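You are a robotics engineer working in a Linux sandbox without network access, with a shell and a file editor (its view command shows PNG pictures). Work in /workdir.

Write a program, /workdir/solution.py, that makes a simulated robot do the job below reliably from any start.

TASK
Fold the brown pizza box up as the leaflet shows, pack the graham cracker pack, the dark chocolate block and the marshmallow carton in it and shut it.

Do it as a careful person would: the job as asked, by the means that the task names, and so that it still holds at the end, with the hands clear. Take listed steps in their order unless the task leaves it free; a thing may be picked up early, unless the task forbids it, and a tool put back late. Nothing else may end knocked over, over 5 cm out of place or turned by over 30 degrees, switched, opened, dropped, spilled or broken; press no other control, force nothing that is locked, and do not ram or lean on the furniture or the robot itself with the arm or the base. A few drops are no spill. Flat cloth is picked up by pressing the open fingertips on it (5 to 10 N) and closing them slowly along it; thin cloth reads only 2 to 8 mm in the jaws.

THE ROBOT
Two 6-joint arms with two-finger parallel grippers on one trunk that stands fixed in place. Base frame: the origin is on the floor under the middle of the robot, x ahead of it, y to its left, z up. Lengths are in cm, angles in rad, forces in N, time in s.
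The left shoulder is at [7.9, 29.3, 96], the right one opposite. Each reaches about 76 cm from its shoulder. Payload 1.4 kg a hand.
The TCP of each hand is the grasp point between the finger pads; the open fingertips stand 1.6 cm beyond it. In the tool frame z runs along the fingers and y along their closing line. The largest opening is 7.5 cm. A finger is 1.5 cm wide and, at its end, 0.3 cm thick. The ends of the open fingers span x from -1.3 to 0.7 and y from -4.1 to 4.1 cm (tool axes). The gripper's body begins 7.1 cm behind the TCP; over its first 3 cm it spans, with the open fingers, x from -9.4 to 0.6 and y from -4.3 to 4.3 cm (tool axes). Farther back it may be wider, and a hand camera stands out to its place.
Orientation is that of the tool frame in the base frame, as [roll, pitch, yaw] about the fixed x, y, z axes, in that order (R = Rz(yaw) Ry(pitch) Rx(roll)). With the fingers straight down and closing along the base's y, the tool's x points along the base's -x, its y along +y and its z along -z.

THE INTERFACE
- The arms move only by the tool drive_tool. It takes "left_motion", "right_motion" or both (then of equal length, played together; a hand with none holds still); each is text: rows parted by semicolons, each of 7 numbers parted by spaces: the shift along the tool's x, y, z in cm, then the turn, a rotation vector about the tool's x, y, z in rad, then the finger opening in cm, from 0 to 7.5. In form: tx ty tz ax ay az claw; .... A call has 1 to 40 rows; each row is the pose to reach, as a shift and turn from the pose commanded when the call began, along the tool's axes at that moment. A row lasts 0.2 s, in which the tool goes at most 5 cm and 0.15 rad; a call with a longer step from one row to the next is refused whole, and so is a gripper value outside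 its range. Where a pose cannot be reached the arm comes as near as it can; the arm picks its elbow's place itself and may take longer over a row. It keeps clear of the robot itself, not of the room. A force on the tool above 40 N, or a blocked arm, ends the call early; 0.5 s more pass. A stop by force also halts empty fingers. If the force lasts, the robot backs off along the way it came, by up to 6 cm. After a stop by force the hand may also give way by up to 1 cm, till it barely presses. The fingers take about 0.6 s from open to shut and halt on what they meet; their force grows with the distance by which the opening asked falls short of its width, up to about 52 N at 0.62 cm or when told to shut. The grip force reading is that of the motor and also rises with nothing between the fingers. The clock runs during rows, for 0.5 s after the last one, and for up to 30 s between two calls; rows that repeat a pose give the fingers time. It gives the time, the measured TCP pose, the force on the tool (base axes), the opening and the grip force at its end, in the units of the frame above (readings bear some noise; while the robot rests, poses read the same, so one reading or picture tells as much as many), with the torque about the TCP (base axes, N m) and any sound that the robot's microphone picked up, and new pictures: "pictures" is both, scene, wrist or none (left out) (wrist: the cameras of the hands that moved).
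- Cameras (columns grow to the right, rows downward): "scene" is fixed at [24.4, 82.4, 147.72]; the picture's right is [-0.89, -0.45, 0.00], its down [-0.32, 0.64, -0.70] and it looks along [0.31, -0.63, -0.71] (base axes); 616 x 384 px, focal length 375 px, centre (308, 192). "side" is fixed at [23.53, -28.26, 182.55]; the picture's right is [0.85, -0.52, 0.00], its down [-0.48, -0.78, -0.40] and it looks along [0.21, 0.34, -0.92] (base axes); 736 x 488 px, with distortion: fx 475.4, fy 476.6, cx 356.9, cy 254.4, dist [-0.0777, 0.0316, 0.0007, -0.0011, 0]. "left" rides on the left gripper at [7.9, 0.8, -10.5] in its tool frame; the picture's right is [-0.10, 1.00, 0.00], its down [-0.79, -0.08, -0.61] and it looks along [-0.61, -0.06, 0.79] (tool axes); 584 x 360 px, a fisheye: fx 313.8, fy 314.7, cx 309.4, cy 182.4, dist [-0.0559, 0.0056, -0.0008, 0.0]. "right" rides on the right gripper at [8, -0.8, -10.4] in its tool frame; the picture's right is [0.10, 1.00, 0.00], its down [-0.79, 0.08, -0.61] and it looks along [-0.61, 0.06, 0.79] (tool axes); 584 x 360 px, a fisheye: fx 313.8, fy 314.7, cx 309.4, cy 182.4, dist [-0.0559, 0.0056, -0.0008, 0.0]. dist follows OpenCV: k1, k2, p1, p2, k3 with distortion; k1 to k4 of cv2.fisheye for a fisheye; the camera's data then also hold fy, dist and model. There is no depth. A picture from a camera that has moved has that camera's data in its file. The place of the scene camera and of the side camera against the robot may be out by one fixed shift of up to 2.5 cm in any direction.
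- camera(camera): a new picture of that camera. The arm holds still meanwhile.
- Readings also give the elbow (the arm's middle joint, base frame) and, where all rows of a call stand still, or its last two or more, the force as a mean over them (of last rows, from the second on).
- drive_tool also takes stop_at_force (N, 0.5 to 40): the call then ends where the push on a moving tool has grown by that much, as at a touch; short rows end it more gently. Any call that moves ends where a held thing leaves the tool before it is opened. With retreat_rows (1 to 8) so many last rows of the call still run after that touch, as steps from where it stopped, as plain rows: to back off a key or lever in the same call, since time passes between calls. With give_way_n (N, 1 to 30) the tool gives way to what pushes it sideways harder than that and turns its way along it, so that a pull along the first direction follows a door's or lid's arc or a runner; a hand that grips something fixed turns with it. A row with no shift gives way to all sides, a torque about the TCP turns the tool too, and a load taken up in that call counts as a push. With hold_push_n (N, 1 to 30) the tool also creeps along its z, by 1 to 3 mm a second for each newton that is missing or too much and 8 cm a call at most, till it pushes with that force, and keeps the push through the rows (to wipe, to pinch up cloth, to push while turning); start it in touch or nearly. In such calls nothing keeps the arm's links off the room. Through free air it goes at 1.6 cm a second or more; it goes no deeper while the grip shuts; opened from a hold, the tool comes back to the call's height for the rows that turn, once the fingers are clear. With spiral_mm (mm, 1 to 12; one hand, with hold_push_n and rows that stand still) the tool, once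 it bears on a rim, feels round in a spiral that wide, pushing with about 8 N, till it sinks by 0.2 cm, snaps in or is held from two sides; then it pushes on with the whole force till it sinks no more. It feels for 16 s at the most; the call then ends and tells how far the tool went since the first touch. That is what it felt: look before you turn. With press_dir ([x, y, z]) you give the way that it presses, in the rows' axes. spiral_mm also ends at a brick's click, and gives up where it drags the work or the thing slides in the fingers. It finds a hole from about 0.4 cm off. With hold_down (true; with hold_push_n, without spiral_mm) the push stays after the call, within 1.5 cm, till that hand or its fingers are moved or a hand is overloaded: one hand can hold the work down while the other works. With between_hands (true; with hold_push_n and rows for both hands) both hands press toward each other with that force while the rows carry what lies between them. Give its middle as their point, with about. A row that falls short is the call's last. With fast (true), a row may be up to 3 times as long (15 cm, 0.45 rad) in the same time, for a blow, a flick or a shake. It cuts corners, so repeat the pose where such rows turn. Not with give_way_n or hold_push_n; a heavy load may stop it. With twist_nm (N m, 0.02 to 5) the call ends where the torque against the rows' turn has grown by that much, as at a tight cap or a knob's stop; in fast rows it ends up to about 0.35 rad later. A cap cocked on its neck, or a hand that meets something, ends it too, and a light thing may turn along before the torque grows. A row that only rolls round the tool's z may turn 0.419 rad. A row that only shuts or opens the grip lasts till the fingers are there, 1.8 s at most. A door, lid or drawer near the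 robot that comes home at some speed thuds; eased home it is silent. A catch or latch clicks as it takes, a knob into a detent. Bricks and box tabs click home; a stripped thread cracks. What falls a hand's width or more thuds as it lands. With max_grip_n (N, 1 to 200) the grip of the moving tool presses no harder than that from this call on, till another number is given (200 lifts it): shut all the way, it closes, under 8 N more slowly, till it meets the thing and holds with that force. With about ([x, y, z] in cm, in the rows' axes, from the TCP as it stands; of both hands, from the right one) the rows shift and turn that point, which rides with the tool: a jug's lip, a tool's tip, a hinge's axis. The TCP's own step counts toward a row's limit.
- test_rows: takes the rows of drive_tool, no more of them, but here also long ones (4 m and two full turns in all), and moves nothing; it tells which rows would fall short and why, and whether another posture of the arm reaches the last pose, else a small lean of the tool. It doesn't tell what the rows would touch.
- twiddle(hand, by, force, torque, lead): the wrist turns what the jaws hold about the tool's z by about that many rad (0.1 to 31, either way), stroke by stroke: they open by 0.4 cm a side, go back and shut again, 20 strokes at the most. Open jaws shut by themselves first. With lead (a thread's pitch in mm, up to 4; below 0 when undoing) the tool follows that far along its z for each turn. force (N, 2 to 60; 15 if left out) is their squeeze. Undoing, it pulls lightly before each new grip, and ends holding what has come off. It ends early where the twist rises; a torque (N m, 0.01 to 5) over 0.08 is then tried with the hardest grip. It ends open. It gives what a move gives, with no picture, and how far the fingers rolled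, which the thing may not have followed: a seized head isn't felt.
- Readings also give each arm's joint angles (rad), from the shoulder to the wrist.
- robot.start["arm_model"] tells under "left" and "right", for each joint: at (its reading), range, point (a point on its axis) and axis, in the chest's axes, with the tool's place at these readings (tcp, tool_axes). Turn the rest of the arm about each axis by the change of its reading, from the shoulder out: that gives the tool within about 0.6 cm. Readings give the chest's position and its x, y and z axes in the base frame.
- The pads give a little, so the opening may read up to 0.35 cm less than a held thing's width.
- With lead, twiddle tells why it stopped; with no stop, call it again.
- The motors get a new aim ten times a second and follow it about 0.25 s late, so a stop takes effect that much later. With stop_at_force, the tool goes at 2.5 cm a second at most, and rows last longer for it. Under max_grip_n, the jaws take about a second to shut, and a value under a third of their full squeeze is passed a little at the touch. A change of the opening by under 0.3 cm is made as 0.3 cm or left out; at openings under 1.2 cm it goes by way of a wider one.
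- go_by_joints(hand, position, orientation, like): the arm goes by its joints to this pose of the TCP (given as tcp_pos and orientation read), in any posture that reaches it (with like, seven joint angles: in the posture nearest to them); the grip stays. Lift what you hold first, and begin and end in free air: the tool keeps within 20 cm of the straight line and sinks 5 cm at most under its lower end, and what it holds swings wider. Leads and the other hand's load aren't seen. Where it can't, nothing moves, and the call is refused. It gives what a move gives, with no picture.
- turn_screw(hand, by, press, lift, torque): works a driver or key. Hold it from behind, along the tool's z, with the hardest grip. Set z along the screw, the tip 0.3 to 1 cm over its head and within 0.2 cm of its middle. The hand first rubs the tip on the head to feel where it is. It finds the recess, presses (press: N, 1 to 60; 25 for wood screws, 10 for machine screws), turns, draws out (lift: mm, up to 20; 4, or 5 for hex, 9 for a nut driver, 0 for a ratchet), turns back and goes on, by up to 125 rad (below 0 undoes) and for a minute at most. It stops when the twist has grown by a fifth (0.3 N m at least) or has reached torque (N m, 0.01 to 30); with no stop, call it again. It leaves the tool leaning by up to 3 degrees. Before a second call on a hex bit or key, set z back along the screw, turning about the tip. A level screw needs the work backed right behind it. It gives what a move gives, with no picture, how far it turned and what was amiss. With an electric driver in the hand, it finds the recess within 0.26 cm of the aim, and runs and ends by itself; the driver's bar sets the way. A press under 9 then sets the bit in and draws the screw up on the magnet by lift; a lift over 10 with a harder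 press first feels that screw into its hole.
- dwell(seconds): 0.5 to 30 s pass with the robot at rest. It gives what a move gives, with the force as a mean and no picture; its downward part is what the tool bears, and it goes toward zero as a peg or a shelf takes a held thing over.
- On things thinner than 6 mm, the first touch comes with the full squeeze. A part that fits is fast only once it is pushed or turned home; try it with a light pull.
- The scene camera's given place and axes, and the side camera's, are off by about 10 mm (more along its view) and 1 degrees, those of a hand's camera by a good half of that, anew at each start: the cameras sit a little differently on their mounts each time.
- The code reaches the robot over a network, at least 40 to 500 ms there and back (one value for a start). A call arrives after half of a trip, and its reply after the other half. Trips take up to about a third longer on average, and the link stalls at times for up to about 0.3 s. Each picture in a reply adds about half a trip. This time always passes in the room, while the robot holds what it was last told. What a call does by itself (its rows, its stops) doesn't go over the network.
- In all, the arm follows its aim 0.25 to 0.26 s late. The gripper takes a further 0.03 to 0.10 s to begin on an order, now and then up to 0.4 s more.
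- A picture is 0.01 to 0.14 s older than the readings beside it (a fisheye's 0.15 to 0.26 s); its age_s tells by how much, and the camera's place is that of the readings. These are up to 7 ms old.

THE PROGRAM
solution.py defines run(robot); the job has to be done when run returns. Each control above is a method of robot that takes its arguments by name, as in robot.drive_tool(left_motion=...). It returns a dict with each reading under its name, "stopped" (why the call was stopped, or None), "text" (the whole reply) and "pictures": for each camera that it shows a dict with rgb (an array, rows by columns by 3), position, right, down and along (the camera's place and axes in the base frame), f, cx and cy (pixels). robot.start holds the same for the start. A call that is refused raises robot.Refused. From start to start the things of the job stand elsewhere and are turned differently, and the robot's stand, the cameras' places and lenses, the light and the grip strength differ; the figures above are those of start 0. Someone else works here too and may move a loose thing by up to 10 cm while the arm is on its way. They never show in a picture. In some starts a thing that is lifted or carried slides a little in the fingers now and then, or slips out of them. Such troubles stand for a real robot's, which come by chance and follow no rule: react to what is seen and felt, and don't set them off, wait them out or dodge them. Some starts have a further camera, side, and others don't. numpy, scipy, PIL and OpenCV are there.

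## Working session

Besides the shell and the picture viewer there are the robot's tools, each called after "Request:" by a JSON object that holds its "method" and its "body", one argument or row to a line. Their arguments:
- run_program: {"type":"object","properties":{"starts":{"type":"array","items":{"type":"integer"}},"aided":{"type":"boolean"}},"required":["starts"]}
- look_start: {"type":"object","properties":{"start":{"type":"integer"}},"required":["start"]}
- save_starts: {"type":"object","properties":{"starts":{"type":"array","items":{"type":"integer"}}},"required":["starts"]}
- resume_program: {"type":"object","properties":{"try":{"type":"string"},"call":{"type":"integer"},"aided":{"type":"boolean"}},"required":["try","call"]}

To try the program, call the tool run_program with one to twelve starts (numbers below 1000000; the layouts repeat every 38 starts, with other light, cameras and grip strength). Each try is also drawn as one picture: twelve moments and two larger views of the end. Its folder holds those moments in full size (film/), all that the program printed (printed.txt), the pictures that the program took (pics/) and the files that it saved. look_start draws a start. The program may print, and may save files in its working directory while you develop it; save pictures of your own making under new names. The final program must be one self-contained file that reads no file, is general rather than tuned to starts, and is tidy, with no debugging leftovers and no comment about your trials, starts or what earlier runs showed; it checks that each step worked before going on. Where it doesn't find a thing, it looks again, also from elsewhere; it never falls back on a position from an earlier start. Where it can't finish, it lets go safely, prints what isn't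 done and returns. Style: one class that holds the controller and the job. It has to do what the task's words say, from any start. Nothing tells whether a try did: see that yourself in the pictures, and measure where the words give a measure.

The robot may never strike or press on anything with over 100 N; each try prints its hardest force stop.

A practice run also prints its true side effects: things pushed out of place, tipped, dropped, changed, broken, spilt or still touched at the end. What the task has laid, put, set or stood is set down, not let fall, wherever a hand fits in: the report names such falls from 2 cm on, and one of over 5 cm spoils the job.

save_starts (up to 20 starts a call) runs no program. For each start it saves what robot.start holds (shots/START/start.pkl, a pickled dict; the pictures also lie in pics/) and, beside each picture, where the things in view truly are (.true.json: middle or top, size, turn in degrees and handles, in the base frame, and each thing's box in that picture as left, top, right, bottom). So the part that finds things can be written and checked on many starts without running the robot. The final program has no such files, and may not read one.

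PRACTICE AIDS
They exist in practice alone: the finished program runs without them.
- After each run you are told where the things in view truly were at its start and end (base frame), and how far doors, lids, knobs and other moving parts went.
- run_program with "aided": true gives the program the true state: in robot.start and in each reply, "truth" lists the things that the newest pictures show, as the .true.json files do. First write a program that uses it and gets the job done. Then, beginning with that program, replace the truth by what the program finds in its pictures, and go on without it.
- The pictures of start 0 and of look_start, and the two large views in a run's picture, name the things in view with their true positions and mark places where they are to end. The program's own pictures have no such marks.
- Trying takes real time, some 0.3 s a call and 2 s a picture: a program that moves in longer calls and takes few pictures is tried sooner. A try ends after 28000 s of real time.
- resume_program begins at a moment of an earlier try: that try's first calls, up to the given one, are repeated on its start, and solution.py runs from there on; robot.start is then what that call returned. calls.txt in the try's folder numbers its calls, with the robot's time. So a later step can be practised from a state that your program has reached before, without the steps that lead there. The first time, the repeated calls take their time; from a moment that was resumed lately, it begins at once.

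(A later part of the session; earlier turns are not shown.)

```bash
cd /workdir; cat src/d_see.py
```

```text
    # ------------------------------------------------------------ seeing

    def value(self, name):
        return self.state[SLOTS[name]]

    def assume(self, name, value=None, doubt=0.):
        """Sets an unknown, or keeps its value, and forgets how well it was known."""
        slots = SLOTS[name]
        if value is not None:
            self.state[slots] = value
        self.spread[slots], self.spread[:, slots] = 0, 0
        self.spread[slots, slots] = np.square(doubt)

    def plates(self, thing):
        """R and t of each plate of a thing, in the room."""
        x, y, yaw = self.value(thing)
        if thing == 'box':
            R, t = map(np.array, zip(*panel_frames(self.folds).values()))
        elif thing == 'leaflet':
            R, t = turn(0, LEAFLET_SLOPE)[None], -LEAFLET_HALF[1] * Y[None]
        else:
            R, t = np.eye(3)[None], (PLATES[thing][1] + CARD * (thing in self.packed)) * Z[None]
        return turn(2, yaw) @ R, t @ turn(2, yaw).T + (x, y, self.table)

    def picture(self, camera):
        picture = self.call('camera', camera=camera)['pictures'][camera]
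        return self.develop(camera, picture)

    def develop(self, camera, picture):
        picture = {**picture, **colour_maps(picture['rgb']), 'name': camera, 'pose': pose_of(picture)}
        if camera in HANDS:
            (offset, mount), (position, axes) = self.mounts[camera], picture['pose']
            picture['joints'] = self.bent(camera, inverse(camera, position - axes @ mount.T @ offset, axes @ mount.T))
        return picture

    def camera_pose(self, picture):
        name, errors, shake = picture['name'], self.value(picture['name']), self.value('shake')
        if name in HANDS:
            (p, R, *_), (Rm, tm), (offset, mount) = chain(name, picture['joints'] + errors[:6]), self.mounting(name), self.mounts[name]
            position, axes = Rm @ (p + R @ (offset + errors[12:15])) + tm, Rm @ R @ rotation(errors[15:]) @ mount
        else:
            position, axes = picture['pose'][0] + errors[:3], picture['pose'][1] @ rotation(errors[3:])
        return position + shake[:3], axes @ rotation(shake[3:])

    def project(self, picture, points):
        position, axes = self.camera_pose(picture)
        return pixels(picture, (points - position) @ axes)

    def silhouette(self, picture, thing):
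        """Points of a thing's outline in a picture: their plates' numbers, places on these, in the room, and the way out."""
        (outlines, half), (plate, local, out), (R, t) = PLATES[thing], RIMS[thing], self.plates(thing)
        eye, out, normal = self.camera_pose(picture)[0], apply(R[plate], out), R[plate, :, 2]
        rays = apply(R[plate], local) + t[plate] - eye
        side = np.sign((rays * normal).sum(1) * (rays * out).sum(1))[:, None]
        local, rays = local - side * half * Z, rays - side * half * normal
        away = unit(np.cross(np.cross(normal, out), rays))
        away *= np.sign((away * (out - side * normal)).sum(1))[:, None]
        free = sample(np.ones(picture['table'].shape, bool), self.project(picture, eye + rays))
        for outline, Rp, tp in zip(outlines, R, t):
            start, way = (eye - tp) @ Rp, (rays + .55 * away) @ Rp
            for face in (-half, half):
                free &= outside(outline, start + (face - start[2]) / (way[:, 2:] + 1e-9) * way) > .05
        return plate[free], local[free], eye + rays[free], away[free]

    def slopes(self, function, slots):
        """The derivatives of a function of the estimates."""
        first, columns = function(), []
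        for slot in slots:
            self.state[slot] += 1e-4
            columns.append((function() - first) / 1e-4)
            self.state[slot] -= 1e-4
        return np.stack(columns, -1)

    def correct(self, before, slots, slopes, misses, noise, scale):
        """A robust Kalman step from the earlier estimates, with misses measured at the present ones."""
        (state, spread), known = before, np.isfinite(misses)
        slopes, left = slopes[known], misses[known]
        misses = left + slopes @ (self.state - state)[slots]
        for loosening in (9, 3, 1, 1):
            weighted = slopes.T / (noise ** 2 * (1 + (left / scale / loosening) ** 2))
            gain = spread[:, slots] @ np.linalg.inv(np.eye(len(slots)) + weighted @ slopes @ spread[np.ix_(slots, slots)])
            step = gain @ weighted @ misses
            left = misses - slopes @ step[slots]
        spread = spread - gain @ weighted @ slopes @ spread[slots]
        self.state, self.spread = state + step, (spread + spread.T) / 2

    def fit(self, picture, thing):
        """Brings the estimates in line with a thing's outline; gives the number of points that agree, below zero if it is not there."""
        self.assume('shake', 0, UNKNOWNS['shake'])
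        before = self.state.copy(), self.spread.copy()
        slots = np.concatenate([SLOTS[name] for name in (picture['name'], 'shake', 'table', thing, *(PANELS if thing == 'box' else ()))])
        slots, widest = slots[self.spread[slots, slots] > 0], None
        while widest is None or widest > 3:
            plate, local, points, away = self.silhouette(picture, thing)
            if len(plate) < 6:
                self.state, self.spread = before
                return 0
            uv = self.project(picture, points)
            along = unit(self.project(picture, points + .01 * np.cross(away, unit(points - self.camera_pose(picture)[0]))) - uv)
            normals = along[:, ::-1] * [1, -1]
            normals *= np.sign((normals * (self.project(picture, points + .01 * away) - uv)).sum(1))[:, None]

            def outward():
                R, t = self.plates(thing)
                return (self.project(picture, apply(R[plate], local) + t[plate]) * normals).sum(1)

            slopes = self.slopes(outward, slots)
            widths = np.clip(3 * np.sqrt((slopes @ before[1][np.ix_(slots, slots)] * slopes).sum(1)), 3, 60)
            widest = max(widths.max(), 6) if widest is None else max(widest / 2, 3)
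            misses = find_edges(picture, thing, uv, normals, np.minimum(widths + 2, widest))
            self.correct(before, slots, slopes, misses, max(1, widest / 6) * np.sqrt(1 + len(plate) / 60), max(1, widest / 5))
        inner, outer = (sample(picture[thing], uv + side * (4 + .25 * picture['f'] / length(points - self.camera_pose(picture)[0]))[:, None] * normals) for side in (-1, 1))
        agree, deny = (np.abs(misses) < 2).sum(), ((inner < 0) | (outer > 0) & (thing != 'leaflet')).sum()
        self.last = picture, uv, misses, normals, (inner < 0) | (outer > 0)
        if agree < 6 or deny > .4 * agree:
            self.state, self.spread = before
            return -deny if deny > 8 else 0
        self.assume('shake', 0)
        return agree

    def fit_fingers(self, picture):
        """The fingertips in a hand's picture tell how its camera is mounted."""
        hand, half = picture['name'], self.readings[picture['name'] + '_finger_gap'] / 2 + .15
        slots, (offset, mount) = SLOTS[hand][12:], self.mounts[hand]

        def corners():
            errors = self.value(hand)
            return pixels(picture, (np.array([(.7, -half, 1.6), (.7, half, 1.6)]) - offset - errors[12:15]) @ rotation(errors[15:]) @ mount)

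        misses = np.array([find_fingertip(picture, uv) - uv for uv in corners()]).ravel()
        slopes = self.slopes(corners, slots).reshape(4, -1)
        expected = np.sqrt(4 + (slopes @ self.spread[np.ix_(slots, slots)] * slopes).sum(1))
        if (np.abs(misses) < 3 * expected).all():
            self.correct((self.state, self.spread), slots, slopes, misses, 1.5, expected)

    def search(self, thing, pictures, poses, step):
        """Puts a thing at the one of many poses at which its colour best fills its outline, on bare table; gives the score."""
        origin, yaw, scores = np.r_[self.value(thing)[:2], 0], self.value(thing)[2], np.zeros(len(poses))
        (plate, local, out), (R, t) = RIMS[thing], self.plates(thing)
        for picture in pictures:
            if thing == 'box' and max(self.folds.values()) > 5:
                points, away = self.silhouette(picture, thing)[2:]
            else:
                free = np.all([outside(outline, local + out) > .3 for outline in PLATES[thing][0]], 0)
                points, away = (apply(R[plate], local) + t[plate])[free], apply(R[plate], out)[free]
            every, evidence = max(1, len(points) // 30), cv2.blur(picture[thing], (3, 3))
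            for offset, weight in ((-.8 * step, 1), (1.4 * step, -1)):
                marks = (points + offset * away - origin)[::every] @ turn(2, yaw)
                for part in np.array_split(np.arange(len(poses)), len(poses) // 5000 + 1):
                    moved = marks @ np.swapaxes(turn(2, poses[part, 2]), 1, 2) + (poses[part] * [1, 1, 0])[:, None]
                    scores[part] += weight * sample(evidence, self.project(picture, moved)).sum(1) / max(len(marks), 30) / 2
        self.assume(thing, poses[scores.argmax()], (step, step, .1))
        return scores.max()

    def coverage(self, pictures):
        """How much of the card in the pictures the box covers, less the table that it would hide."""
        total, (R, t), (plate, local, _) = 0, self.plates('box'), RIMS['box']
        points = apply(R[plate], local) + t[plate]
        for picture in pictures:
            uv, mask = np.rint(self.project(picture, points)).astype(np.int32), np.zeros(picture['table'].shape, np.uint8)
            cv2.polylines(mask, [uv[plate == number] for number in range(len(PANELS))], True, 1)
            for number in range(len(PANELS)):
                cv2.fillPoly(mask, [uv[plate == number]], 1)
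            total += picture['box'][mask > 0].sum() * (length(self.camera_pose(picture)[0] - t[0]) / picture['f']) ** 2
        return total

    def find(self, thing, pictures, near=None):
        """Searches for a thing round its last place, or on the whole table, and fits it; tells if it is there."""
        before, step = (self.state.copy(), self.spread.copy()), 1 if thing in SNACKS or near else 2
        if near:
            poses = self.value(thing) + np.transpose(grid(*[np.arange(-near, near + .1)] * 2, np.radians(np.arange(-42, 43, 6))))
        else:
            yaws = np.arange(0, 180, 10) if thing in SNACKS else np.arange(-180, 180, 6)
            spots = np.transpose(grid(np.arange(14, 95, step), np.arange(-60, 60, step)))
            seen = [sample(cv2.dilate(picture[thing], np.ones((5, 5))), self.project(picture, np.c_[spots, np.full(len(spots), self.table + 1)])) > 0 for picture in pictures]
            spots = spots[np.any(seen, 0)]
            poses = np.c_[np.repeat(spots, len(yaws), 0), np.tile(np.radians(yaws), len(spots))]
        self.score = self.search(thing, pictures, poses, step) if len(poses) else 0
        if self.score > .5 and self.confirm(thing, pictures):
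            return True
        self.state, self.spread = before
        return False

    def confirm(self, thing, pictures):
        """Fits a thing in each picture; tells if enough of its outline agrees."""
        self.counts = counts = np.array([self.fit(picture, thing) for picture in pictures])
        return counts.clip(0).sum() > max(12, -2 * counts.clip(None, 0).sum())

    def find_table(self, pictures):
        """The outline of the table's top."""
        xs, ys = np.arange(5., 110), np.arange(-70., 80)
        cells = np.c_[(*grid(xs, ys), np.full(len(xs) * len(ys), self.table))]
        bare = np.any([sample(picture['table'] & (picture['top'] > 0), self.project(picture, cells)) for picture in pictures], 0)
        bare = cv2.morphologyEx(bare.reshape(len(xs), -1).astype(np.uint8), cv2.MORPH_OPEN, np.ones((5, 5)))
        corners = cells[bare.ravel() > 0, :2]
        self.top = corners[ConvexHull(corners).vertices]
```

```bash
cd /workdir; cat src/e_fold.py src/f_ears.py
```

```text
    # ------------------------------------------------------------ folding

    def hover(self, hand, tip, R, gap, at=TIP):
        self.travel(hand, self.joints_for(hand, np.array(tip, float), R, at), gap)

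    def holds(self, hand, spots, states):
        """Ways to press a flat panel down at one of these spots."""
        spot, lean, toward, camera = grid(range(len(spots)), (12, 25, 35, 45, 52), range(0, 360, 20), range(0, 360, 30))
        spots = np.array(spots, float)[spot.astype(int)]
        tips = np.c_[spots[:, :2], np.full(len(spots), CARD)]
        R = leaning(lean, toward, camera)
        path = np.stack([tips + 8 * Z, tips + 4 * Z, tips], 1)
        return tips, R, self.postures(hand, path, R, 0, spots[:, 2] + (lean / 45) ** 2, states, force=np.outer([0, 0, -27], Z))

    def hold_down(self, hand, tip, R, force=20):
        tip = tip + lowest(R) * Z
        self.park(OTHER[hand])
        self.hover(hand, tip + 8 * Z, R, 0)
        self.move(hand, [tip + Z, tip - .4 * Z], R, 0, speed=2)
        tip[:2] = self.tip(hand)[0][:2]
        self.move(hand, [tip] * 2, R, 0, np.outer([.2, 1], -force * Z), speed=1.5)
        self.busy.add(hand)

    def withdraw(self, hand, height=9):
        """Lifts a hand off the work, slantwise if the other arm is in the way."""
        (tip, R), other = self.tip(hand), OTHER[hand]
        ways = np.c_[(*grid((0, -3, 3, -6, 6), (0, -3, 3, -6, 6)), np.full(25, max(height - tip[2], 2)))]
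        q = self.joints_for(hand, tip + Z + np.multiply.outer([.3, .6, 1], ways - Z), R)
        balls = self.balls(hand, q, self.gap[hand])
        free = np.minimum(self.apart(balls, self.balls(other, self.joints(other), self.gap[other])), self.room(balls) + 1)
        way = ways[(np.minimum(np.minimum(free, 20 * slack(q)), 2).min(0) - .05 * length(ways)).argmax()]
        self.move(hand, [tip + .8 * Z, tip + way], R, self.gap[hand])
        self.busy.discard(hand)

    def plan_start(self, name, places):
        """Chooses the hand and posture for squeezing a flat flap off the table; gives the cost and the choice."""
        out = PANELS[name][1]
        span, most = SQUEEZES[name]
        place, skew, pitch, finger = grid(places, range(-20, 21, 10), range(-15, 36, 5), (1, -1))
        R = np.stack([straddling(out, skew, roll, pitch, finger) for roll in (2.5, 2.5, 2 - most)], 1)
        pivot = hinge_of(name, place) + (width_of(name) - span) * out + CARD / 2 * Z
        path = np.stack([pivot + 7 * Z, pivot, pivot], 1)
        cost = poor_catch(R[:, 0], out) + (pitch / 20) ** 2 + (skew / 12) ** 2 + ((place - places[0]) / 8) ** 2
        options = []
        for hand in HANDS:
            numbers, costs, _ = self.postures(hand, path, R, span + .8, cost, force=np.outer([0, -28, -28], Z), at=pad(span, -finger)[:, None], best=2)
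            options += [(cost, hand, pivot[i], skew[i], pitch[i], finger[i]) for i, cost in zip(numbers[:1], costs)]
        return min(options, key=lambda option: option[0], default=(np.inf,))

    def start_flap(self, name, places):
        """One finger presses beside the crease, the other squeezes the flap's edge, and the hand rolls it up."""
        cost, hand, pivot, skew, pitch, finger = self.plan_start(name, places)
        print(name, 'start %.1f' % cost, hand, pivot, skew, pitch, finger)
        out = PANELS[name][1]
        span, most = SQUEEZES[name]
        wide = span + .8
        R = straddling(out, skew, 2.4, pitch, finger)
        inner = pad(wide, -finger)
        pivot = pivot + lowest(R, wide, -finger) * Z
        self.park(OTHER[hand])
        self.hover(hand, pivot + 7 * Z, R, wide, inner)
        self.move(hand, [pivot + Z, pivot - .3 * Z], R, wide, at=inner, speed=2)
        pivot[:2] = self.tip(hand, inner)[0][:2]
        rep = lambda tag, gap: self.rep(hand, tag + ' %.1f' % np.degrees(np.arcsin(-finger * self.tip(hand)[1][2, 1])), pad(gap, -finger))
        rep('land', wide)
        self.press(hand, pivot, [R] * 2, wide, wide, finger, np.outer([-5, -25], Z), [-1, -5])
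        self.press(hand, pivot, [R] * 4, 0, span, finger, -27 * Z, -5, max_grip_n=13)
        gap = self.readings[hand + '_finger_gap'] + .2
        rep('shut', gap)
        pivot[:2] = self.tip(hand, pad(gap, -finger))[0][:2]
        rolls = np.array([0, 0, 0, 0, .07, .2, .45, .75, 1, .85, .7]) * most
        axes = rotation(np.outer(np.radians(rolls), np.cross(out, Z))) @ R
        self.press(hand, pivot, axes[:9], 0, gap, finger, (-28 * Z - np.outer(np.minimum(rolls / 4, 5), out))[:9], [-4, -3, -2, -1, 0, 1.5, 2.5, 3, 3, 2, .5][:9])
        rep('top', gap)
        self.press(hand, pivot, axes[9:], 0, gap, finger, (-28 * Z - np.outer(np.minimum(rolls / 4, 5), out))[9:], [2, .5])
        self.press(hand, pivot, axes[[-1] * 3], wide, wide, finger, np.outer([-25, -20, 0], Z), 0, max_grip_n=200)
        self.move(hand, [pivot + Z, pivot + 7 * Z], axes[-1], wide, at=inner)
        self.rep(hand, 'left')

    def press(self, hand, pivot, R, order, gap, finger, force, lift, **options):
        """Presses with one fingertip, at the pivot, while the other, the outer one, lifts."""
        inner, outer = pad(gap, -finger), pad(gap, finger)
        q = self.joints_for(hand, pivot, np.array(R), inner)
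        lifting = self.yielding(hand, q, np.outer(lift, Z), outer)
        lead = self.yielding(hand, q, force, inner)
        self.drive(hand, np.clip(q + lead * self.bearable(hand, q, lead + lifting)[:, None] + lifting, LOW, HIGH), order, .8, **options)

    @staticmethod
    def gripping(name, angles, place, pitch, finger):
        """Fingertip places and axes (second axis) of hands (first axis) that pinch a flap of the flat blank at these angles."""
        out, radius = PANELS[name][1], width_of(name) - 2.2
        swings = rotation(np.outer(np.radians(angles) - np.pi / 2, np.cross(out, Z)))
        hinge = hinge_of(name, place)
        return hinge[..., None, :] + radius * swings[..., 2], swings @ straddling(out, 0, 0, pitch, finger)[..., None, :, :]

    def bendings(self, hand, name, places, fingers=(1, -1)):
        """Ways to bend a flap over in the fingers: costs, and place, pitch, finger and the angle reached."""
        place, pitch, finger = grid(places, range(-45, 46, 5), fingers)
        ways = []
        for top, penalty in ((141, 0), (130, 2.5), (115, 5)):
            tips, R = self.gripping(name, [80, 105, top], place, pitch, finger)
            numbers, costs, _ = self.postures(hand, tips, R, CARD, (pitch / 45) ** 2 + ((place - places[0]) / 8) ** 2, touching=PANELS, best=2)
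            ways += [(cost + penalty, place[i], pitch[i], finger[i], top) for i, cost in zip(numbers[:1], costs)]
        return min(ways, default=(np.inf,))

    def plan_flap(self, name, place, spots):
        """Chooses the hands and postures for raising a flap that has been started; gives the cost and the choice."""
        out, width, hinge = PANELS[name][1], width_of(name), hinge_of(name, place)
        tips = hinge + np.array([(width + 1.2, 8), (width + 1.2, 0), (.8 * width, 2.3), (.6, width - 2.2)]) @ [out, Z]
        forces = np.outer([0, -5, -6, -6], out)
        skew, roll, pitch = grid(range(-20, 21, 10), (-5, 3, 12, 20), range(-20, 46, 5))
        options = []
        for hand in HANDS:
            places, axes, holding = self.holds(OTHER[hand], spots, [{**self.folds, name: 80}])
            for finger in (1, -1):
                bend = self.bendings(hand, name, [place], [finger])
                if bend[0] > 30:
                    continue
                R = straddling(out, skew, roll, pitch, finger)
                cost = bend[0] + poor_catch(R, out) + (pitch / 30) ** 2 + (skew / 20) ** 2 + ((roll - 14) / 12) ** 2
                path = np.stack([R, R, R, np.broadcast_to(straddling(out, 0, 10, bend[2], finger), R.shape)], 1)
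                total, i, j = self.best_pair(self.postures(hand, tips, path, LIFT_GAP, cost, touching=[name], force=forces, at=pad(LIFT_GAP, finger)), holding)
                if i is not None:
                    options.append((total, hand, R[i], bend[1:], places[j], axes[j], (skew[i], roll[i], pitch[i])))
        return min(options, key=lambda option: option[0], default=(np.inf,))

    def raise_flap(self, name, place, spots):
        """Lifts a started flap by its edge while the other hand holds its parent down, pinches it and bends it over."""
        cost, hand, R, bend, spot, axes, info = self.plan_flap(name, place, spots)
        print(name, 'cost %.1f' % cost, hand, np.array(bend), np.array(info), spot, -axes[:, 2], axes[:, 0])
        out, width, hinge = PANELS[name][1], width_of(name), hinge_of(name, place)
        finger, first = bend[2], self.folds[name]
        (grip,), (gripping,) = self.gripping(name, [80], *bend[:3])
        at = pad(LIFT_GAP, finger)
        angles = np.r_[first, np.arange(first + 9, 66, 12), 74]
        frames = rotation(np.outer(np.radians(angles), np.cross(out, Z))) @ np.array([out, np.cross(Z, out), Z]).T
        turned = R @ rotation(np.outer(np.interp(angles, [30, 74], [0, 1]), rotvec(R.T @ gripping)))
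        bites = np.interp(angles, [first, first + 55], [min(1.7, width * np.sin(np.radians(first)) + .2), 1.7])
        tips = [just_touching(name, {**self.folds, name: angle}, hinge + width * frame[:, 0] + (lowest(A, LIFT_GAP, finger) * (1 - angle / 90) - bite) * Z,
                              A, LIFT_GAP, out, finger) for angle, frame, A, bite in zip(angles, frames, turned, bites)]
        self.hold_down(OTHER[hand], spot, axes, 27)
        self.hover(hand, tips[0] + 1.2 * out + 8 * Z, R, LIFT_GAP, at)
        self.move(hand, tips[0] + 1.2 * out + Z, R, LIFT_GAP, at=at)
        self.move(hand, [tips[0] + 1.2 * out, tips[0], tips[0]], R, LIFT_GAP, [0 * Z, -1 * out, Z - 4 * out], at, .8)
        self.rep(hand, 'edge', at)
        forces = apply(frames, np.c_[np.interp(angles, [25, 80], [-4.5, -1]), 0 * angles, np.interp(angles, [10, 50], [3, 4.5])])
        force = self.shove(hand, tips[1:], turned[1:], LIFT_GAP, at, forces[1:], frames[1:], [(3 * (angle > 40), 2, 3.5) for angle in angles[1:]])
        gaps = np.array([3.4, 1.8, .4, .4])
        self.move(hand, [tips[-1], grip, grip, grip], gripping, gaps * (gaps > 1), np.outer([1, .8, .4, 0], force), pad(gaps, finger), 1, max_grip_n=45)
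        self.rep(hand, 'pinched')
        self.withdraw(OTHER[hand])
        self.park(OTHER[hand])
        self.bend(hand, name, *bend)

    def bend(self, hand, name, place, pitch, finger, top):
        """Bends a pinched flap far over, holds it there for the crease to set, and eases it back."""
        angles = np.r_[np.linspace(88, top, 6), np.linspace(top, 86, 6)[1:]]
        tips, R = self.gripping(name, angles, place, pitch, finger)
        self.move(hand, tips[:6], R[:6], 0, speed=1.2)
        self.call('dwell', seconds=20)
        self.rep(hand, 'held')
        self.move(hand, tips[6:], R[6:], 0, speed=.8)
        self.leave_wall(hand, tips[-1], R[-1])
        self.rep(hand, 'done')

    @staticmethod
    def swings(name, angles):
        """For a flap at these angles: the way to its free edge, along its crease and out of its inner face, as columns."""
        out = PANELS[name][1]
        return rotation(np.outer(np.radians(angles), np.cross(out, Z))) @ np.array([out, np.cross(Z, out), Z]).T

    def plan_crease(self, name, spots):
        out = PANELS[name][1]
        frames = self.swings(name, [85, 85, 125, 165])
        place, tilt, pitch, finger = grid((0, -3, 3), (8, 16, 24), range(-30, 41, 5), (1, -1))
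        R = straddling(out, 0, -tilt, pitch, finger)
        hinges = hinge_of(name, place)
        tips = hinges[:, None] + (width_of(name) - 1.3) * frames[..., 0] + np.outer([6, 0, 0, 0], Z)
        cost = (pitch / 35) ** 2 + ((tilt - 18) / 12) ** 2 + (place / 5) ** 2
        options = []
        for hand in HANDS:
            places, axes, holding = self.holds(OTHER[hand], spots, [self.folds, {**self.folds, name: 165}])
            total, i, j = self.best_pair(self.postures(hand, tips, R, HOOK_GAP, cost, touching=[name], force=frames[..., 2] * np.c_[[0, 0, 6, 9]], at=pad(HOOK_GAP, finger)[:, None]), holding)
            if i is not None:
                options.append((total, hand, hinges[i], R[i], finger[i], places[j], axes[j], (tilt[i], pitch[i])))
        return min(options, key=lambda option: option[0], default=(np.inf,))

    def crease(self, name, spots, peak, seconds):
        """Presses a raised flap nearly flat with the outer fingertip, the inner one hooked over its edge, so that it stays upright."""
        cost, hand, hinge, R, finger, spot, axes, info = self.plan_crease(name, spots)
        print(name, 'crease %.1f' % cost, hand, hinge, finger, np.array(info), spot, -axes[:, 2], axes[:, 0])
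        first, at = self.folds[name], pad(HOOK_GAP, finger)
        angles = np.r_[first - 8, np.linspace(first + 12, peak, 6)]
        frames = self.swings(name, angles)
        tips = np.array([just_touching(name, {**self.folds, name: angle}, hinge + (width_of(name) - 1.2) * frame[:, 0], R, HOOK_GAP, -frame[:, 2], finger)
                         for angle, frame in zip(angles, frames)])
        forces = frames[..., 2] * (.5 / (width_of(name) - 1.3) * np.clip(angles - first, 0, .45 * angles))[:, None]
        self.hold_down(OTHER[hand], spot, axes, 27)
        self.hover(hand, tips[0] + 6 * Z, R, 3.5, at=pad(3.5, finger))
        self.move(hand, [tips[0]] * 2, R, [3.5, HOOK_GAP], at=pad(np.array([3.5, HOOK_GAP]), finger), speed=2)
        self.shove(hand, tips[1:], R, HOOK_GAP, at, forces[1:], frames[1:], [(2, 2, 3)] * 6)
        self.call('dwell', seconds=seconds)
        self.rep(hand, 'held', at)
        self.move(hand, tips[-2:0:-1], R, HOOK_GAP, forces[-2:0:-1] * np.c_[[.7, .6, .4, .2, 0]], at, .7)
        self.move(hand, [tips[1], tips[1] + 6 * Z], R, 3, at=pad(3, finger))
        self.withdraw(OTHER[hand])
        self.rep(hand, 'done')

    def wall_grips(self, hand, wall, places, states=(None,)):
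        """Ways to take a raised side by its faces, at one of these places along it."""
        _, out, crease, _ = PANELS[wall]
        place, pitch, finger = grid(range(len(places)), range(-40, 46, 5), (1, -1))
        R = straddling(out, 0, 2, pitch, finger)
        tips = (crease + .1) * out + np.array(places)[place.astype(int), None] * Y + 3 * Z
        return tips, R, self.postures(hand, np.stack([tips + 7 * Z, tips], 1), R, 3.5, (pitch / 45) ** 2 + .3 * place, states, [wall], -12 * Z)

    def take_wall(self, hand, wall, tip, R, press):
        out = PANELS[wall][1]
        self.park(OTHER[hand])
        self.hover(hand, tip + .4 * out + 7 * Z, R, 4.5)
        self.move(hand, tip + .4 * out, R, 4.5)
        self.move(hand, [tip] * 4, R, 0, max_grip_n=40)
        self.rep(hand, 'gripped')
        self.busy.add(hand)
        if press:
            self.move(hand, self.tip(hand)[0], R, 0, -press * Z)

    def leave_wall(self, hand, tip, R):
        self.move(hand, [tip, tip, tip], R, [.8, 2, 4.5], speed=.4, max_grip_n=200)
        self.move(hand, tip + 7 * Z, R, 4.5)
        self.busy.discard(hand)

    def shift_box(self, wall, goal):
        """Takes a raised wall by its faces and slides the box to another place."""
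        _, out, crease, _ = PANELS[wall]
        along = np.cross(Z, out)
        start, (origin, Rb) = self.box.copy(), self.box_frame()
        spin = turn(2, goal[2] - start[2])
        shift = np.r_[goal[:2] - start[:2], 0] @ Rb
        place, tilt, flip = grid((-4, 0, 4), range(-40, 41, 10), (90, -90))
        bearing = np.degrees(np.arctan2(out[1], out[0]))
        R = leaning(tilt, bearing + 90, bearing + flip)
        tips = crease * out + place[:, None] * along + 3 * Z
        path = np.stack([tips + 7 * Z, tips, tips @ spin.T + shift, tips @ spin.T + shift + 7 * Z], 1)
        axes = np.stack([R, R, spin @ R, spin @ R], 1)
        options = []
        for hand in HANDS:
            numbers, costs, _ = self.postures(hand, path, axes, 3, (tilt / 40) ** 2 + (place / 8) ** 2, [dict.fromkeys(PANELS, 0.)])
            options += [(cost, hand, i) for i, cost in zip(numbers[:1], costs)]
        cost, hand, i = min(options)
        print('shift', cost, hand, tilt[i], flip[i], place[i])
        self.park(OTHER[hand])
        self.hover(hand, path[i, 0] + .6 * out, R[i], 4.5)
        self.move(hand, [tips[i] + .6 * out], R[i], 4.5)
        self.move(hand, [tips[i]] * 4, R[i], 0, max_grip_n=20)
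        self.rep(hand, 'gripped')
        share = np.linspace(0, 1, 5)
        spins = turn(2, share * (goal[2] - start[2]))
        self.move(hand, apply(spins, tips[i]) + share[:, None] * shift + .2 * Z, spins @ R[i], 0, speed=1.5)
        self.rep(hand, 'moved')
        self.box = np.array(goal, float)
        self.move(hand, [tips[i], tips[i] + .6 * out, path[i, 0] + .6 * out], R[i], [2, 4.5, 4.5], max_grip_n=200)
        self.rep(hand, 'left')

    def ear_path(self, name, R, finger):
        """Places and pushes for the outer fingertip to sweep an ear round, low down, and back onto its wall."""
        side, ahead, crease, _ = PANELS[name]
        out = PANELS[side][1]
        tips, pushes = [], []
        for angle in (min(self.folds[name], 0), 20, 50, 75, 100, 125, 148, 166):
            folds = {**self.folds, side: 88, name: angle}
            Rp, tp = panel_frames(folds)[name]
            tip = Rp @ (10.3 * out + (crease + np.interp(angle, [20, 90, 160], [5.1, 4.3, 4])) * ahead) + tp
            tip[2] = 1.4 + lowest(R, EAR_GAP, finger)
            push = unit(Rp[:, 2] * [1, 1, 0])
            tips.append(just_touching(name, folds, tip, R, EAR_GAP, -push, finger))
            pushes.append(1.1 * push)
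        return np.array(tips), np.array(pushes)

    def plan_ear(self, name):
        side, ahead, crease, _ = PANELS[name]
        out = PANELS[side][1]
        skew, roll, pitch, finger = grid((-20, -10, 0, 10, 20), (0, 5, 10), range(-20, 41, 5), (1, -1))
        R = straddling(out, skew, roll, pitch, finger)
        middles = np.array([(9.5, 14, 9), (9.5, 14, 1.5), (7, 14, 1.5), (2.3, 10, 1.5), (5.5, 5, 1.5), (2.3, 10, 9)]) @ [out, ahead, Z]
        cost = (pitch / 35) ** 2 + (skew / 12) ** 2 + ((roll - 5) / 10) ** 2 + (np.maximum(overhang(R, -ahead), 0) / .12) ** 2
        options = []
        for hand in HANDS:
            places, axes, holding = self.wall_grips(OTHER[hand], side, -ahead[1] * np.array([5, 3.5]))
            total, i, j = self.best_pair(self.postures(hand, middles, R, EAR_GAP, cost, touching=[name, side]), holding)
            if i is not None:
                options.append((total, hand, R[i], finger[i], places[j], axes[j], (skew[i], roll[i], pitch[i])))
        return min(options, key=lambda option: option[0], default=(np.inf,))

    def fold_ear(self, name):
        """Sweeps an ear round with one finger, while the other hand holds the base."""
        cost, hand, R, finger, spot, axes, info = self.plan_ear(name)
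        print(name, 'cost %.1f' % cost, hand, finger, np.array(info), spot, -axes[:, 2], axes[:, 0])
        side = PANELS[name][0]
        out = PANELS[side][1]
        tips, pushes = self.ear_path(name, R, finger)
        at = pad(EAR_GAP, finger)
        entry = tips[0] + 1.3 * out
        self.take_wall(OTHER[hand], side, spot, axes, 10)
        self.hover(hand, entry + 8 * Z, R, EAR_GAP, at)
        self.move(hand, entry, R, EAR_GAP, at=at)
        self.move(hand, tips, R, EAR_GAP, pushes, at, 1)
        self.rep(hand, str(tips[-1].round(1)), at)
        self.move(hand, tips[:2:-1], R, EAR_GAP, pushes[:2:-1] * np.c_[[.7, .5, .2, 0, 0]], at, .7)
        self.move(hand, tips[3] + 8 * Z, R, EAR_GAP, at=at)
        self.leave_wall(OTHER[hand], spot, axes)
        self.rep(hand, 'done')
```

```bash
cd /workdir; cat src/g_front.py src/h_lid.py
```

```text
    def plan_front(self):
        skew, pitch, finger = grid((-10, 0, 10), range(-15, 31, 5), (1, -1))
        R = np.stack([straddling(-Y, skew, roll, pitch, finger) for roll in (25, 25, 35, 38, 42, 0, 0)], 1)
        tips = np.array([(-22.5, 8), (-22.5, .6), (-15, 8), (-6.5, 8.5), (-7.3, 4), (-8.8, 2.4), (-8.8, 9)]) @ [Y, Z]
        cost = (pitch / 12) ** 2 + (skew / 6) ** 2 + poor_catch(R[:, 0], -Y)
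        spots = [(0, 3, 0), (-3, 3, .1), (3, 3, .1), (0, 5, .5)]
        options = []
        for hand in HANDS:
            places, axes, holding = self.holds(OTHER[hand], spots, [self.folds])
            total, i, j = self.best_pair(self.postures(hand, tips, R, 3, cost, touching=PANELS), holding)
            if i is not None:
                options.append((total, hand, skew[i], pitch[i], finger[i], places[j], axes[j]))
        return min(options, key=lambda option: option[0], default=(np.inf,))

    def roll_front(self):
        """Wedges under the inner wall, rolls it with the front wall over the ears and pinches the two together."""
        cost, hand, skew, pitch, finger, spot, axes = self.plan_front()
        print('front cost %.1f' % cost, hand, skew, pitch, finger, spot, -axes[:, 2], axes[:, 0])

        def way(angle):
            return -np.cos(np.radians(angle)) * Y + np.sin(np.radians(angle)) * Z

        def leaned(roll):
            return straddling(-Y, skew, roll, pitch, finger)

        R, at = leaned(25), pad(LIFT_GAP, finger)
        self.hold_down(OTHER[hand], spot, axes, 28)
        start = -22 * Y + lowest(R, LIFT_GAP, finger) * Z
        self.hover(hand, start + 8 * Z, R, LIFT_GAP, at)
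        edge = start + 1.7 * Y
        self.move(hand, [start + Z, start - .3 * Z, edge - .2 * Z, edge], R, LIFT_GAP, [0 * Z, 0 * Z, 1 * Y, 4 * Y], at, 1.2)
        self.rep(hand, 'edge', at)
        tips, frames, forces, rolls = [], [], [], []
        for wall, bend, radius, roll, force in ((3, 13, 5.2, 32, (-4, 1.5)), (8, 22, 4.8, 40, (-3, 2)), (15, 32, 4.3, 40, (-2.5, 2)), (25, 36, 4, 40, (-2, 2)),
                                                (40, 34, 4, 38, (-1.5, 2)), (55, 30, 4, 38, (-1, 2)), (72, 30, 4, 38, (-1, 2.5)), (86, 36, 4, 38, (-1.5, 3))):
            tips.append(-9.15 * Y + .15 * Z + 5.7 * way(wall) + radius * way(wall + bend) - .15 * way(wall + bend + 90))
            frames.append(np.array([way(wall + bend), X, way(wall + bend + 90)]).T)
            forces.append(frames[-1] @ [force[0], 0, force[1]])
            rolls.append(leaned(roll))
        self.shove(hand, tips, np.array(rolls), LIFT_GAP, at, forces, frames, [(2.5 * (k > 0), 1, 3) for k in range(len(tips))])
        self.move(hand, [tips[-2], tips[-3], tips[-3] + 4 * (Z - Y), tips[-3] + 9 * Z - 6 * Y], rolls[-1], LIFT_GAP, at=at, speed=1.5)
        self.rep(hand, 'done')
        self.withdraw(OTHER[hand])

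    def lock_front(self):
        """Rolls the raised inner wall over the ears with the inner fingertip and pinches it against the front wall."""
        cost, hand, skew, pitch, finger, spot, axes = self.plan_front()
        print('front cost %.1f' % cost, hand, skew, pitch, finger, spot, -axes[:, 2], axes[:, 0])
        names = 'front wall', 'wall top', 'inner wall'
        first = [self.folds[name] for name in names]
        # the three creases, the fingertip's distance from the last one, the hand's roll, the push along and across the inner wall
        stages = np.array([(first[0] - 15, *first[1:], 4, 35, 0, 0), (*first, 4, 35, 0, 0), (75, 25, 34, 4, 35, -.5, 1.5), (87, 30, 37, 4, 35, -1.5, 3),
                           (88, 36, 43, 4, 35, -1.5, 4), (88, 42, 50, 3.8, 35, -1, 5), (88, 50, 60, 3.6, 35, 0, 6), (88, 60, 70, 3.4, 32, 0, 7),
                           (89, 72, 80, 3.3, 20, 0, 7), (90, 82, 86, 3.4, 8, 0, 7), (90, 90, 90, 3.6, 0, 0, 7)], float)
        tips, frames, gaps, R = [], [], [], straddling(-Y, skew, stages[:, 4], pitch, finger)
        for stage, A in zip(stages, R):
            folds = {**self.folds, **dict(zip(names, stage))}
            Rp, tp = panel_frames(folds)['inner wall']
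            tip = just_touching('inner wall', folds, tp - (15.34 + stage[3]) * Rp[:, 1], A, 5, -Rp[:, 2], -finger)
            tips.append(tip)
            frames.append(Rp @ np.array([-Y, X, Z]).T)
            gaps.append(min(7, abs(tip[1] + 9.3) / np.cos(np.radians(stage[4]))) if stage[0] > 80 else 7)
        tips, frames, gaps = np.array(tips), np.array(frames), np.array(gaps)
        forces = apply(frames, stages[:, [5, 5, 6]] * [1, 0, 1])
        self.hold_down(OTHER[hand], spot, axes, 28)
        at = pad(7, -finger)
        self.hover(hand, tips[0] + 3 * Z - 3 * Y, R[0], 7, at)
        self.move(hand, tips[:2], R[:2], 7, at=at, speed=1.5)
        self.shove(hand, tips[2:6], R[2:6], 7, at, forces[2:6], frames[2:6], [(2, 1, 3)] * 4)
        for k in range(6, 8):
            self.move(hand, [tips[k]] * 2, R[k], gaps[k], forces[k][2] * Z - 3 * Z, pad(gaps[k], -finger), .8)
            self.rep(hand, '%s %.1f' % (tips[k].round(1), gaps[k]), pad(gaps[k], -finger))
        outer = np.array([0, -9.35, 1.])
        for roll, gap, lift in ((12, 3.2, -5), (-5, 3, -4), (-5, 0, 0), (0, 0, 0)):
            self.move(hand, [outer] * 3, straddling(-Y, skew, roll, pitch, finger), gap, lift * Z, pad(max(gap, 1.2), finger), .8)
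            self.rep(hand, '%d %.1f' % (roll, gap))
        locked = self.seat_tabs(hand, R[-1])
        self.move(hand, [(0, -8.8, 1), (0, -8.8, 1), (0, -8.8, 10)], R[-1], 4, speed=1.5, max_grip_n=200)
        self.withdraw(OTHER[hand])
        self.rep(hand, 'done')
        return locked

    def seat_tabs(self, hand, R):
        """Rubs the lightly pinched front wall up and down, which draws the tabs into their slots; tells if they clicked."""
        middle, self.heard = np.array([0, -8.8, 0]), ''
        for grip in (5, 6, 4, 7):
            self.move(hand, [middle + .8 * Z] * 4, R, 0, max_grip_n=grip)
            self.move(hand, [middle + 2 * Z] * 2, R, 0, 6 * Z, speed=.5)
            self.move(hand, middle + np.outer([1.7, 1.7, 1.2, 1.2, .6, .6], Z), R, 0, np.outer([4, 4, 7, 7, 9, 9], -Z), speed=.25)
            self.rep(hand, 'rubbed')
            if 'click' in self.heard:
                return True
        return False

    def posed(self, names, rows):
        """The box's states with these creases at the angles of each row."""
        return [{**self.folds, **dict(zip(names, row))} for row in rows]

    def steady(self, hand, states):
        """Ways to hold the box by a side, near the front, while the lid goes through these states."""
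        ways = []
        for wall in ('near side', 'far side'):
            tips, R, (numbers, costs, balls) = self.wall_grips(hand, wall, [-3, 0, -5], states)
            ways += [(costs, [(wall, tips[i], R[i]) for i in numbers], balls)]
        costs, grips, balls = zip(*ways)
        return sum(grips, []), np.concatenate(costs), np.concatenate(balls)

    def plan_lid(self):
        states = self.posed(LID, np.linspace((18, 12, 36), LID_OVER, 3))
        place, skew, pitch, finger = grid((0, -3, 3), (-10, 0, 10), range(-15, 31, 5), (1, -1))
        low = np.stack([straddling(Y, skew, 25, pitch, finger)] * 2, 1)
        tips, R = pinching('lid flap', states, np.c_[place, 34 + 0 * place, 0 * place], 90 + finger * pitch, finger)
        tips = np.concatenate([place[:, None, None] * X + [(0, 37.5, 8), (0, 37, .6)], tips], 1)
        cost = (pitch / 20) ** 2 + (skew / 8) ** 2 + (place / 5) ** 2 + poor_catch(low[:, 0], Y)
        options = []
        for hand in HANDS:
            total, i, grip = self.best_pair(self.postures(hand, tips, np.concatenate([low, R], 1), 3, cost, touching=LID), self.steady(OTHER[hand], states))
            if i is not None:
                options.append((total, hand, place[i], skew[i], pitch[i], finger[i], grip))
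        return min(options, key=lambda option: option[0], default=(np.inf,))

    def raise_lid(self):
        """Wedges under the lid's flap, lifts and pinches it, and stands the back wall up by it."""
        cost, hand, place, skew, pitch, finger, grip = self.plan_lid()
        print('lid cost %.1f' % cost, hand, place, skew, pitch, finger, grip[:2])
        R, at = straddling(Y, skew, 25, pitch, finger), pad(LIFT_GAP, finger)
        self.take_wall(OTHER[hand], *grip, 10)
        start = place * X + 38 * Y + lowest(R, LIFT_GAP, finger) * Z
        self.hover(hand, start + 8 * Z, R, LIFT_GAP, at)
        edge = start - 1.7 * Y
        self.move(hand, [start + Z, start - .3 * Z, edge - .2 * Z, edge], R, LIFT_GAP, [0 * Z, 0 * Z, -1 * Y, -3 * Y], at, 1.2)
        self.rep(hand, 'edge', at)
        # the three creases, the fingertip's distance from the last one, the hand's roll, the push along and across the flap
        stages = np.array([(1, 1, 16, 4.3, 32, -3, 1.5), (3, 2, 26, 3.8, 38, -2, 1.5), (7, 5, 33, 3, 38, -1, 1), (12, 9, 36, 2.4, 35, 0, 1), (18, 12, 36, 2, 28, 0, 1)])
        Rp, tp = map(np.array, zip(*(panel_frames(folds)['lid flap'] for folds in self.posed(LID, stages))))
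        tips = apply(Rp, np.c_[place + 0 * stages[:, 3], 32 + stages[:, 3], 0 * stages[:, 3] - CARD / 2]) + tp
        frames = Rp @ np.array([Y, X, Z]).T
        self.shove(hand, tips, straddling(Y, skew, stages[:, 4], pitch, finger), LIFT_GAP, at, apply(frames, stages[:, [5, 5, 6]] * [1, 0, 1]), frames, [(1, 1, 2)] * len(tips))
        states = self.posed(LID, np.linspace((18, 12, 36), LID_OVER, 10))
        tips, R = pinching('lid flap', states, (place, 34, 0), 90 + finger * pitch, finger)
        gaps = np.array([3.4, 1.8, .4, .4])
        self.move(hand, tips[[0] * 4], R[0], gaps * (gaps > 1), at=pad(gaps, finger), speed=1, max_grip_n=45)
        self.rep(hand, 'pinched')
        self.move(hand, tips, R, 0, speed=2)
        self.rep(hand, 'up')
        self.call('dwell', seconds=15)
        tips, R = pinching('lid flap', self.posed(LID, np.linspace(LID_OVER, (45, 15, 22), 5)), (place, 34, 0), 90 + finger * pitch, finger)
        self.move(hand, tips, R, 0, speed=1.5)
        self.let_go(hand, tips[-1], R[-1])
        self.leave_wall(OTHER[hand], *grip[1:])
        self.rep(hand, 'done')

    def let_go(self, hand, tip, R, gap=4.5):
        """Opens a pinch slowly and draws the fingers back."""
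        self.move(hand, [tip] * 3, R, [.8, 2, gap], speed=.4, max_grip_n=200)
        self.move(hand, tip - 5 * R[:, 2], R, gap)

    def plan_twist(self, name, point, bearings, firsts, last, leans):
        """Chooses how to pinch a flap of the raised lid and bend it over, while the lid takes one of these leans."""
        bearing, finger = grid(bearings, (1, -1))
        rest, names, ways, options = [self.folds[crease] for crease in LID[:2]], (*LID[:2], name), {hand: [] for hand in HANDS}, []
        for first in self.folds[name] + np.array(firsts):
            for lean in leans:
                states = self.posed(names, [(*rest, self.folds[name])] * 2 + list(np.linspace((*rest, first), (*lean, last), 5)))
                tips, R = pinching(name, states, np.tile(point, (len(bearing), 1)), bearing, finger)
                R[:, :2] = R[:, 2:3]
                tips[:, 0] -= 6 * R[:, 0, :, 2]
                cost = ((bearing - bearings[0]) / 40) ** 2 + ((sum(lean) - sum(rest)) / 60) ** 2 + ((first - self.folds[name]) / 35) ** 2
                for hand in HANDS:
                    found = self.postures(hand, tips, R, np.array([6, 6, 1, 1, 1, 1, 1]), cost, states, LID + (name,), best=2, stepwise=True, yielding=LID[2:])
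                    ways[hand] += [(cost, (bearing[i], finger[i], states[2:]), balls) for i, cost, balls in zip(*found)]
        for hand in HANDS:
            if ways[hand]:
                costs, choices, balls = zip(*sorted(ways[hand], key=lambda way: way[0])[:8])
                total, choice, grip = self.best_pair((choices, np.array(costs), np.array(balls)), self.steady(OTHER[hand], choices[0][2][::4]))
                options.append((total, hand, choice, grip))
        return min(options, key=lambda option: option[0], default=(np.inf,))

    def twisting(self, name):
        """Where a flap of the lid is pinched, from which bearings, how far it may be turned beforehand and is turned, and the lid's leans."""
        out = PANELS[name][1]
        if name == 'lid flap':
            return (0, 34, 0), 90 + np.array([0, 10, -10, 20, -20, 30, -30, 40, -40]), (0,), 118, [(5, 5), (15, 5), (25, 5), (35, 0), (45, -10)]
        return ((PANELS[name][2] + 3.5) * out + 28 * Y, 90 - out[0] * np.array([10, -10, 0, 20, 30, 40]), (0, 15, 30), 156,
                [(20, 5), (35, 5), (50, 5), (65, 10), (80, 15)])

    def twist(self, name, seconds):
        """Pinches a wing or the flap of the raised lid, bends it over, and holds it there for the crease to set."""
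        point, *rest = self.twisting(name)
        cost, hand, (bearing, finger, states), grip = self.plan_twist(name, point, *rest)
        print(name, 'twist %.1f' % cost, hand, bearing, finger, [np.round([s[n] for n in (*LID[:2], name)]) for s in states[::4]], grip[:2])
        names = (*LID[:2], name)
        first, last = (np.array([state[crease] for crease in names]) for state in states[::4])
        tips, R = pinching(name, [self.folds] + self.posed(names, np.linspace(first, last, 12)), point, bearing, finger)
        self.take_wall(OTHER[hand], *grip, 10)
        self.hover(hand, tips[0] - 6 * R[1, :, 2], R[1], 6.5)
        self.move(hand, tips[0], R[1], 6.5)
        self.rep(hand, 'around')
        self.move(hand, tips[[0, 0, 1, 1]], R[1], 0, max_grip_n=200)
        self.rep(hand, 'pinched')
        self.move(hand, tips[1:], R[1:], 0, speed=1.5)
        self.rep(hand, 'over')
        self.call('dwell', seconds=seconds)
        self.rep(hand, 'held')
        tips, R = pinching(name, self.posed(names, np.linspace(last, (*first[:2], .6 * last[2]), 6)), point, bearing, finger)
        self.move(hand, tips, R, 0, speed=1.2)
        self.let_go(hand, tips[-1], R[-1], 3)
        self.leave_wall(OTHER[hand], *grip[1:])
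        self.rep(hand, 'done')
```

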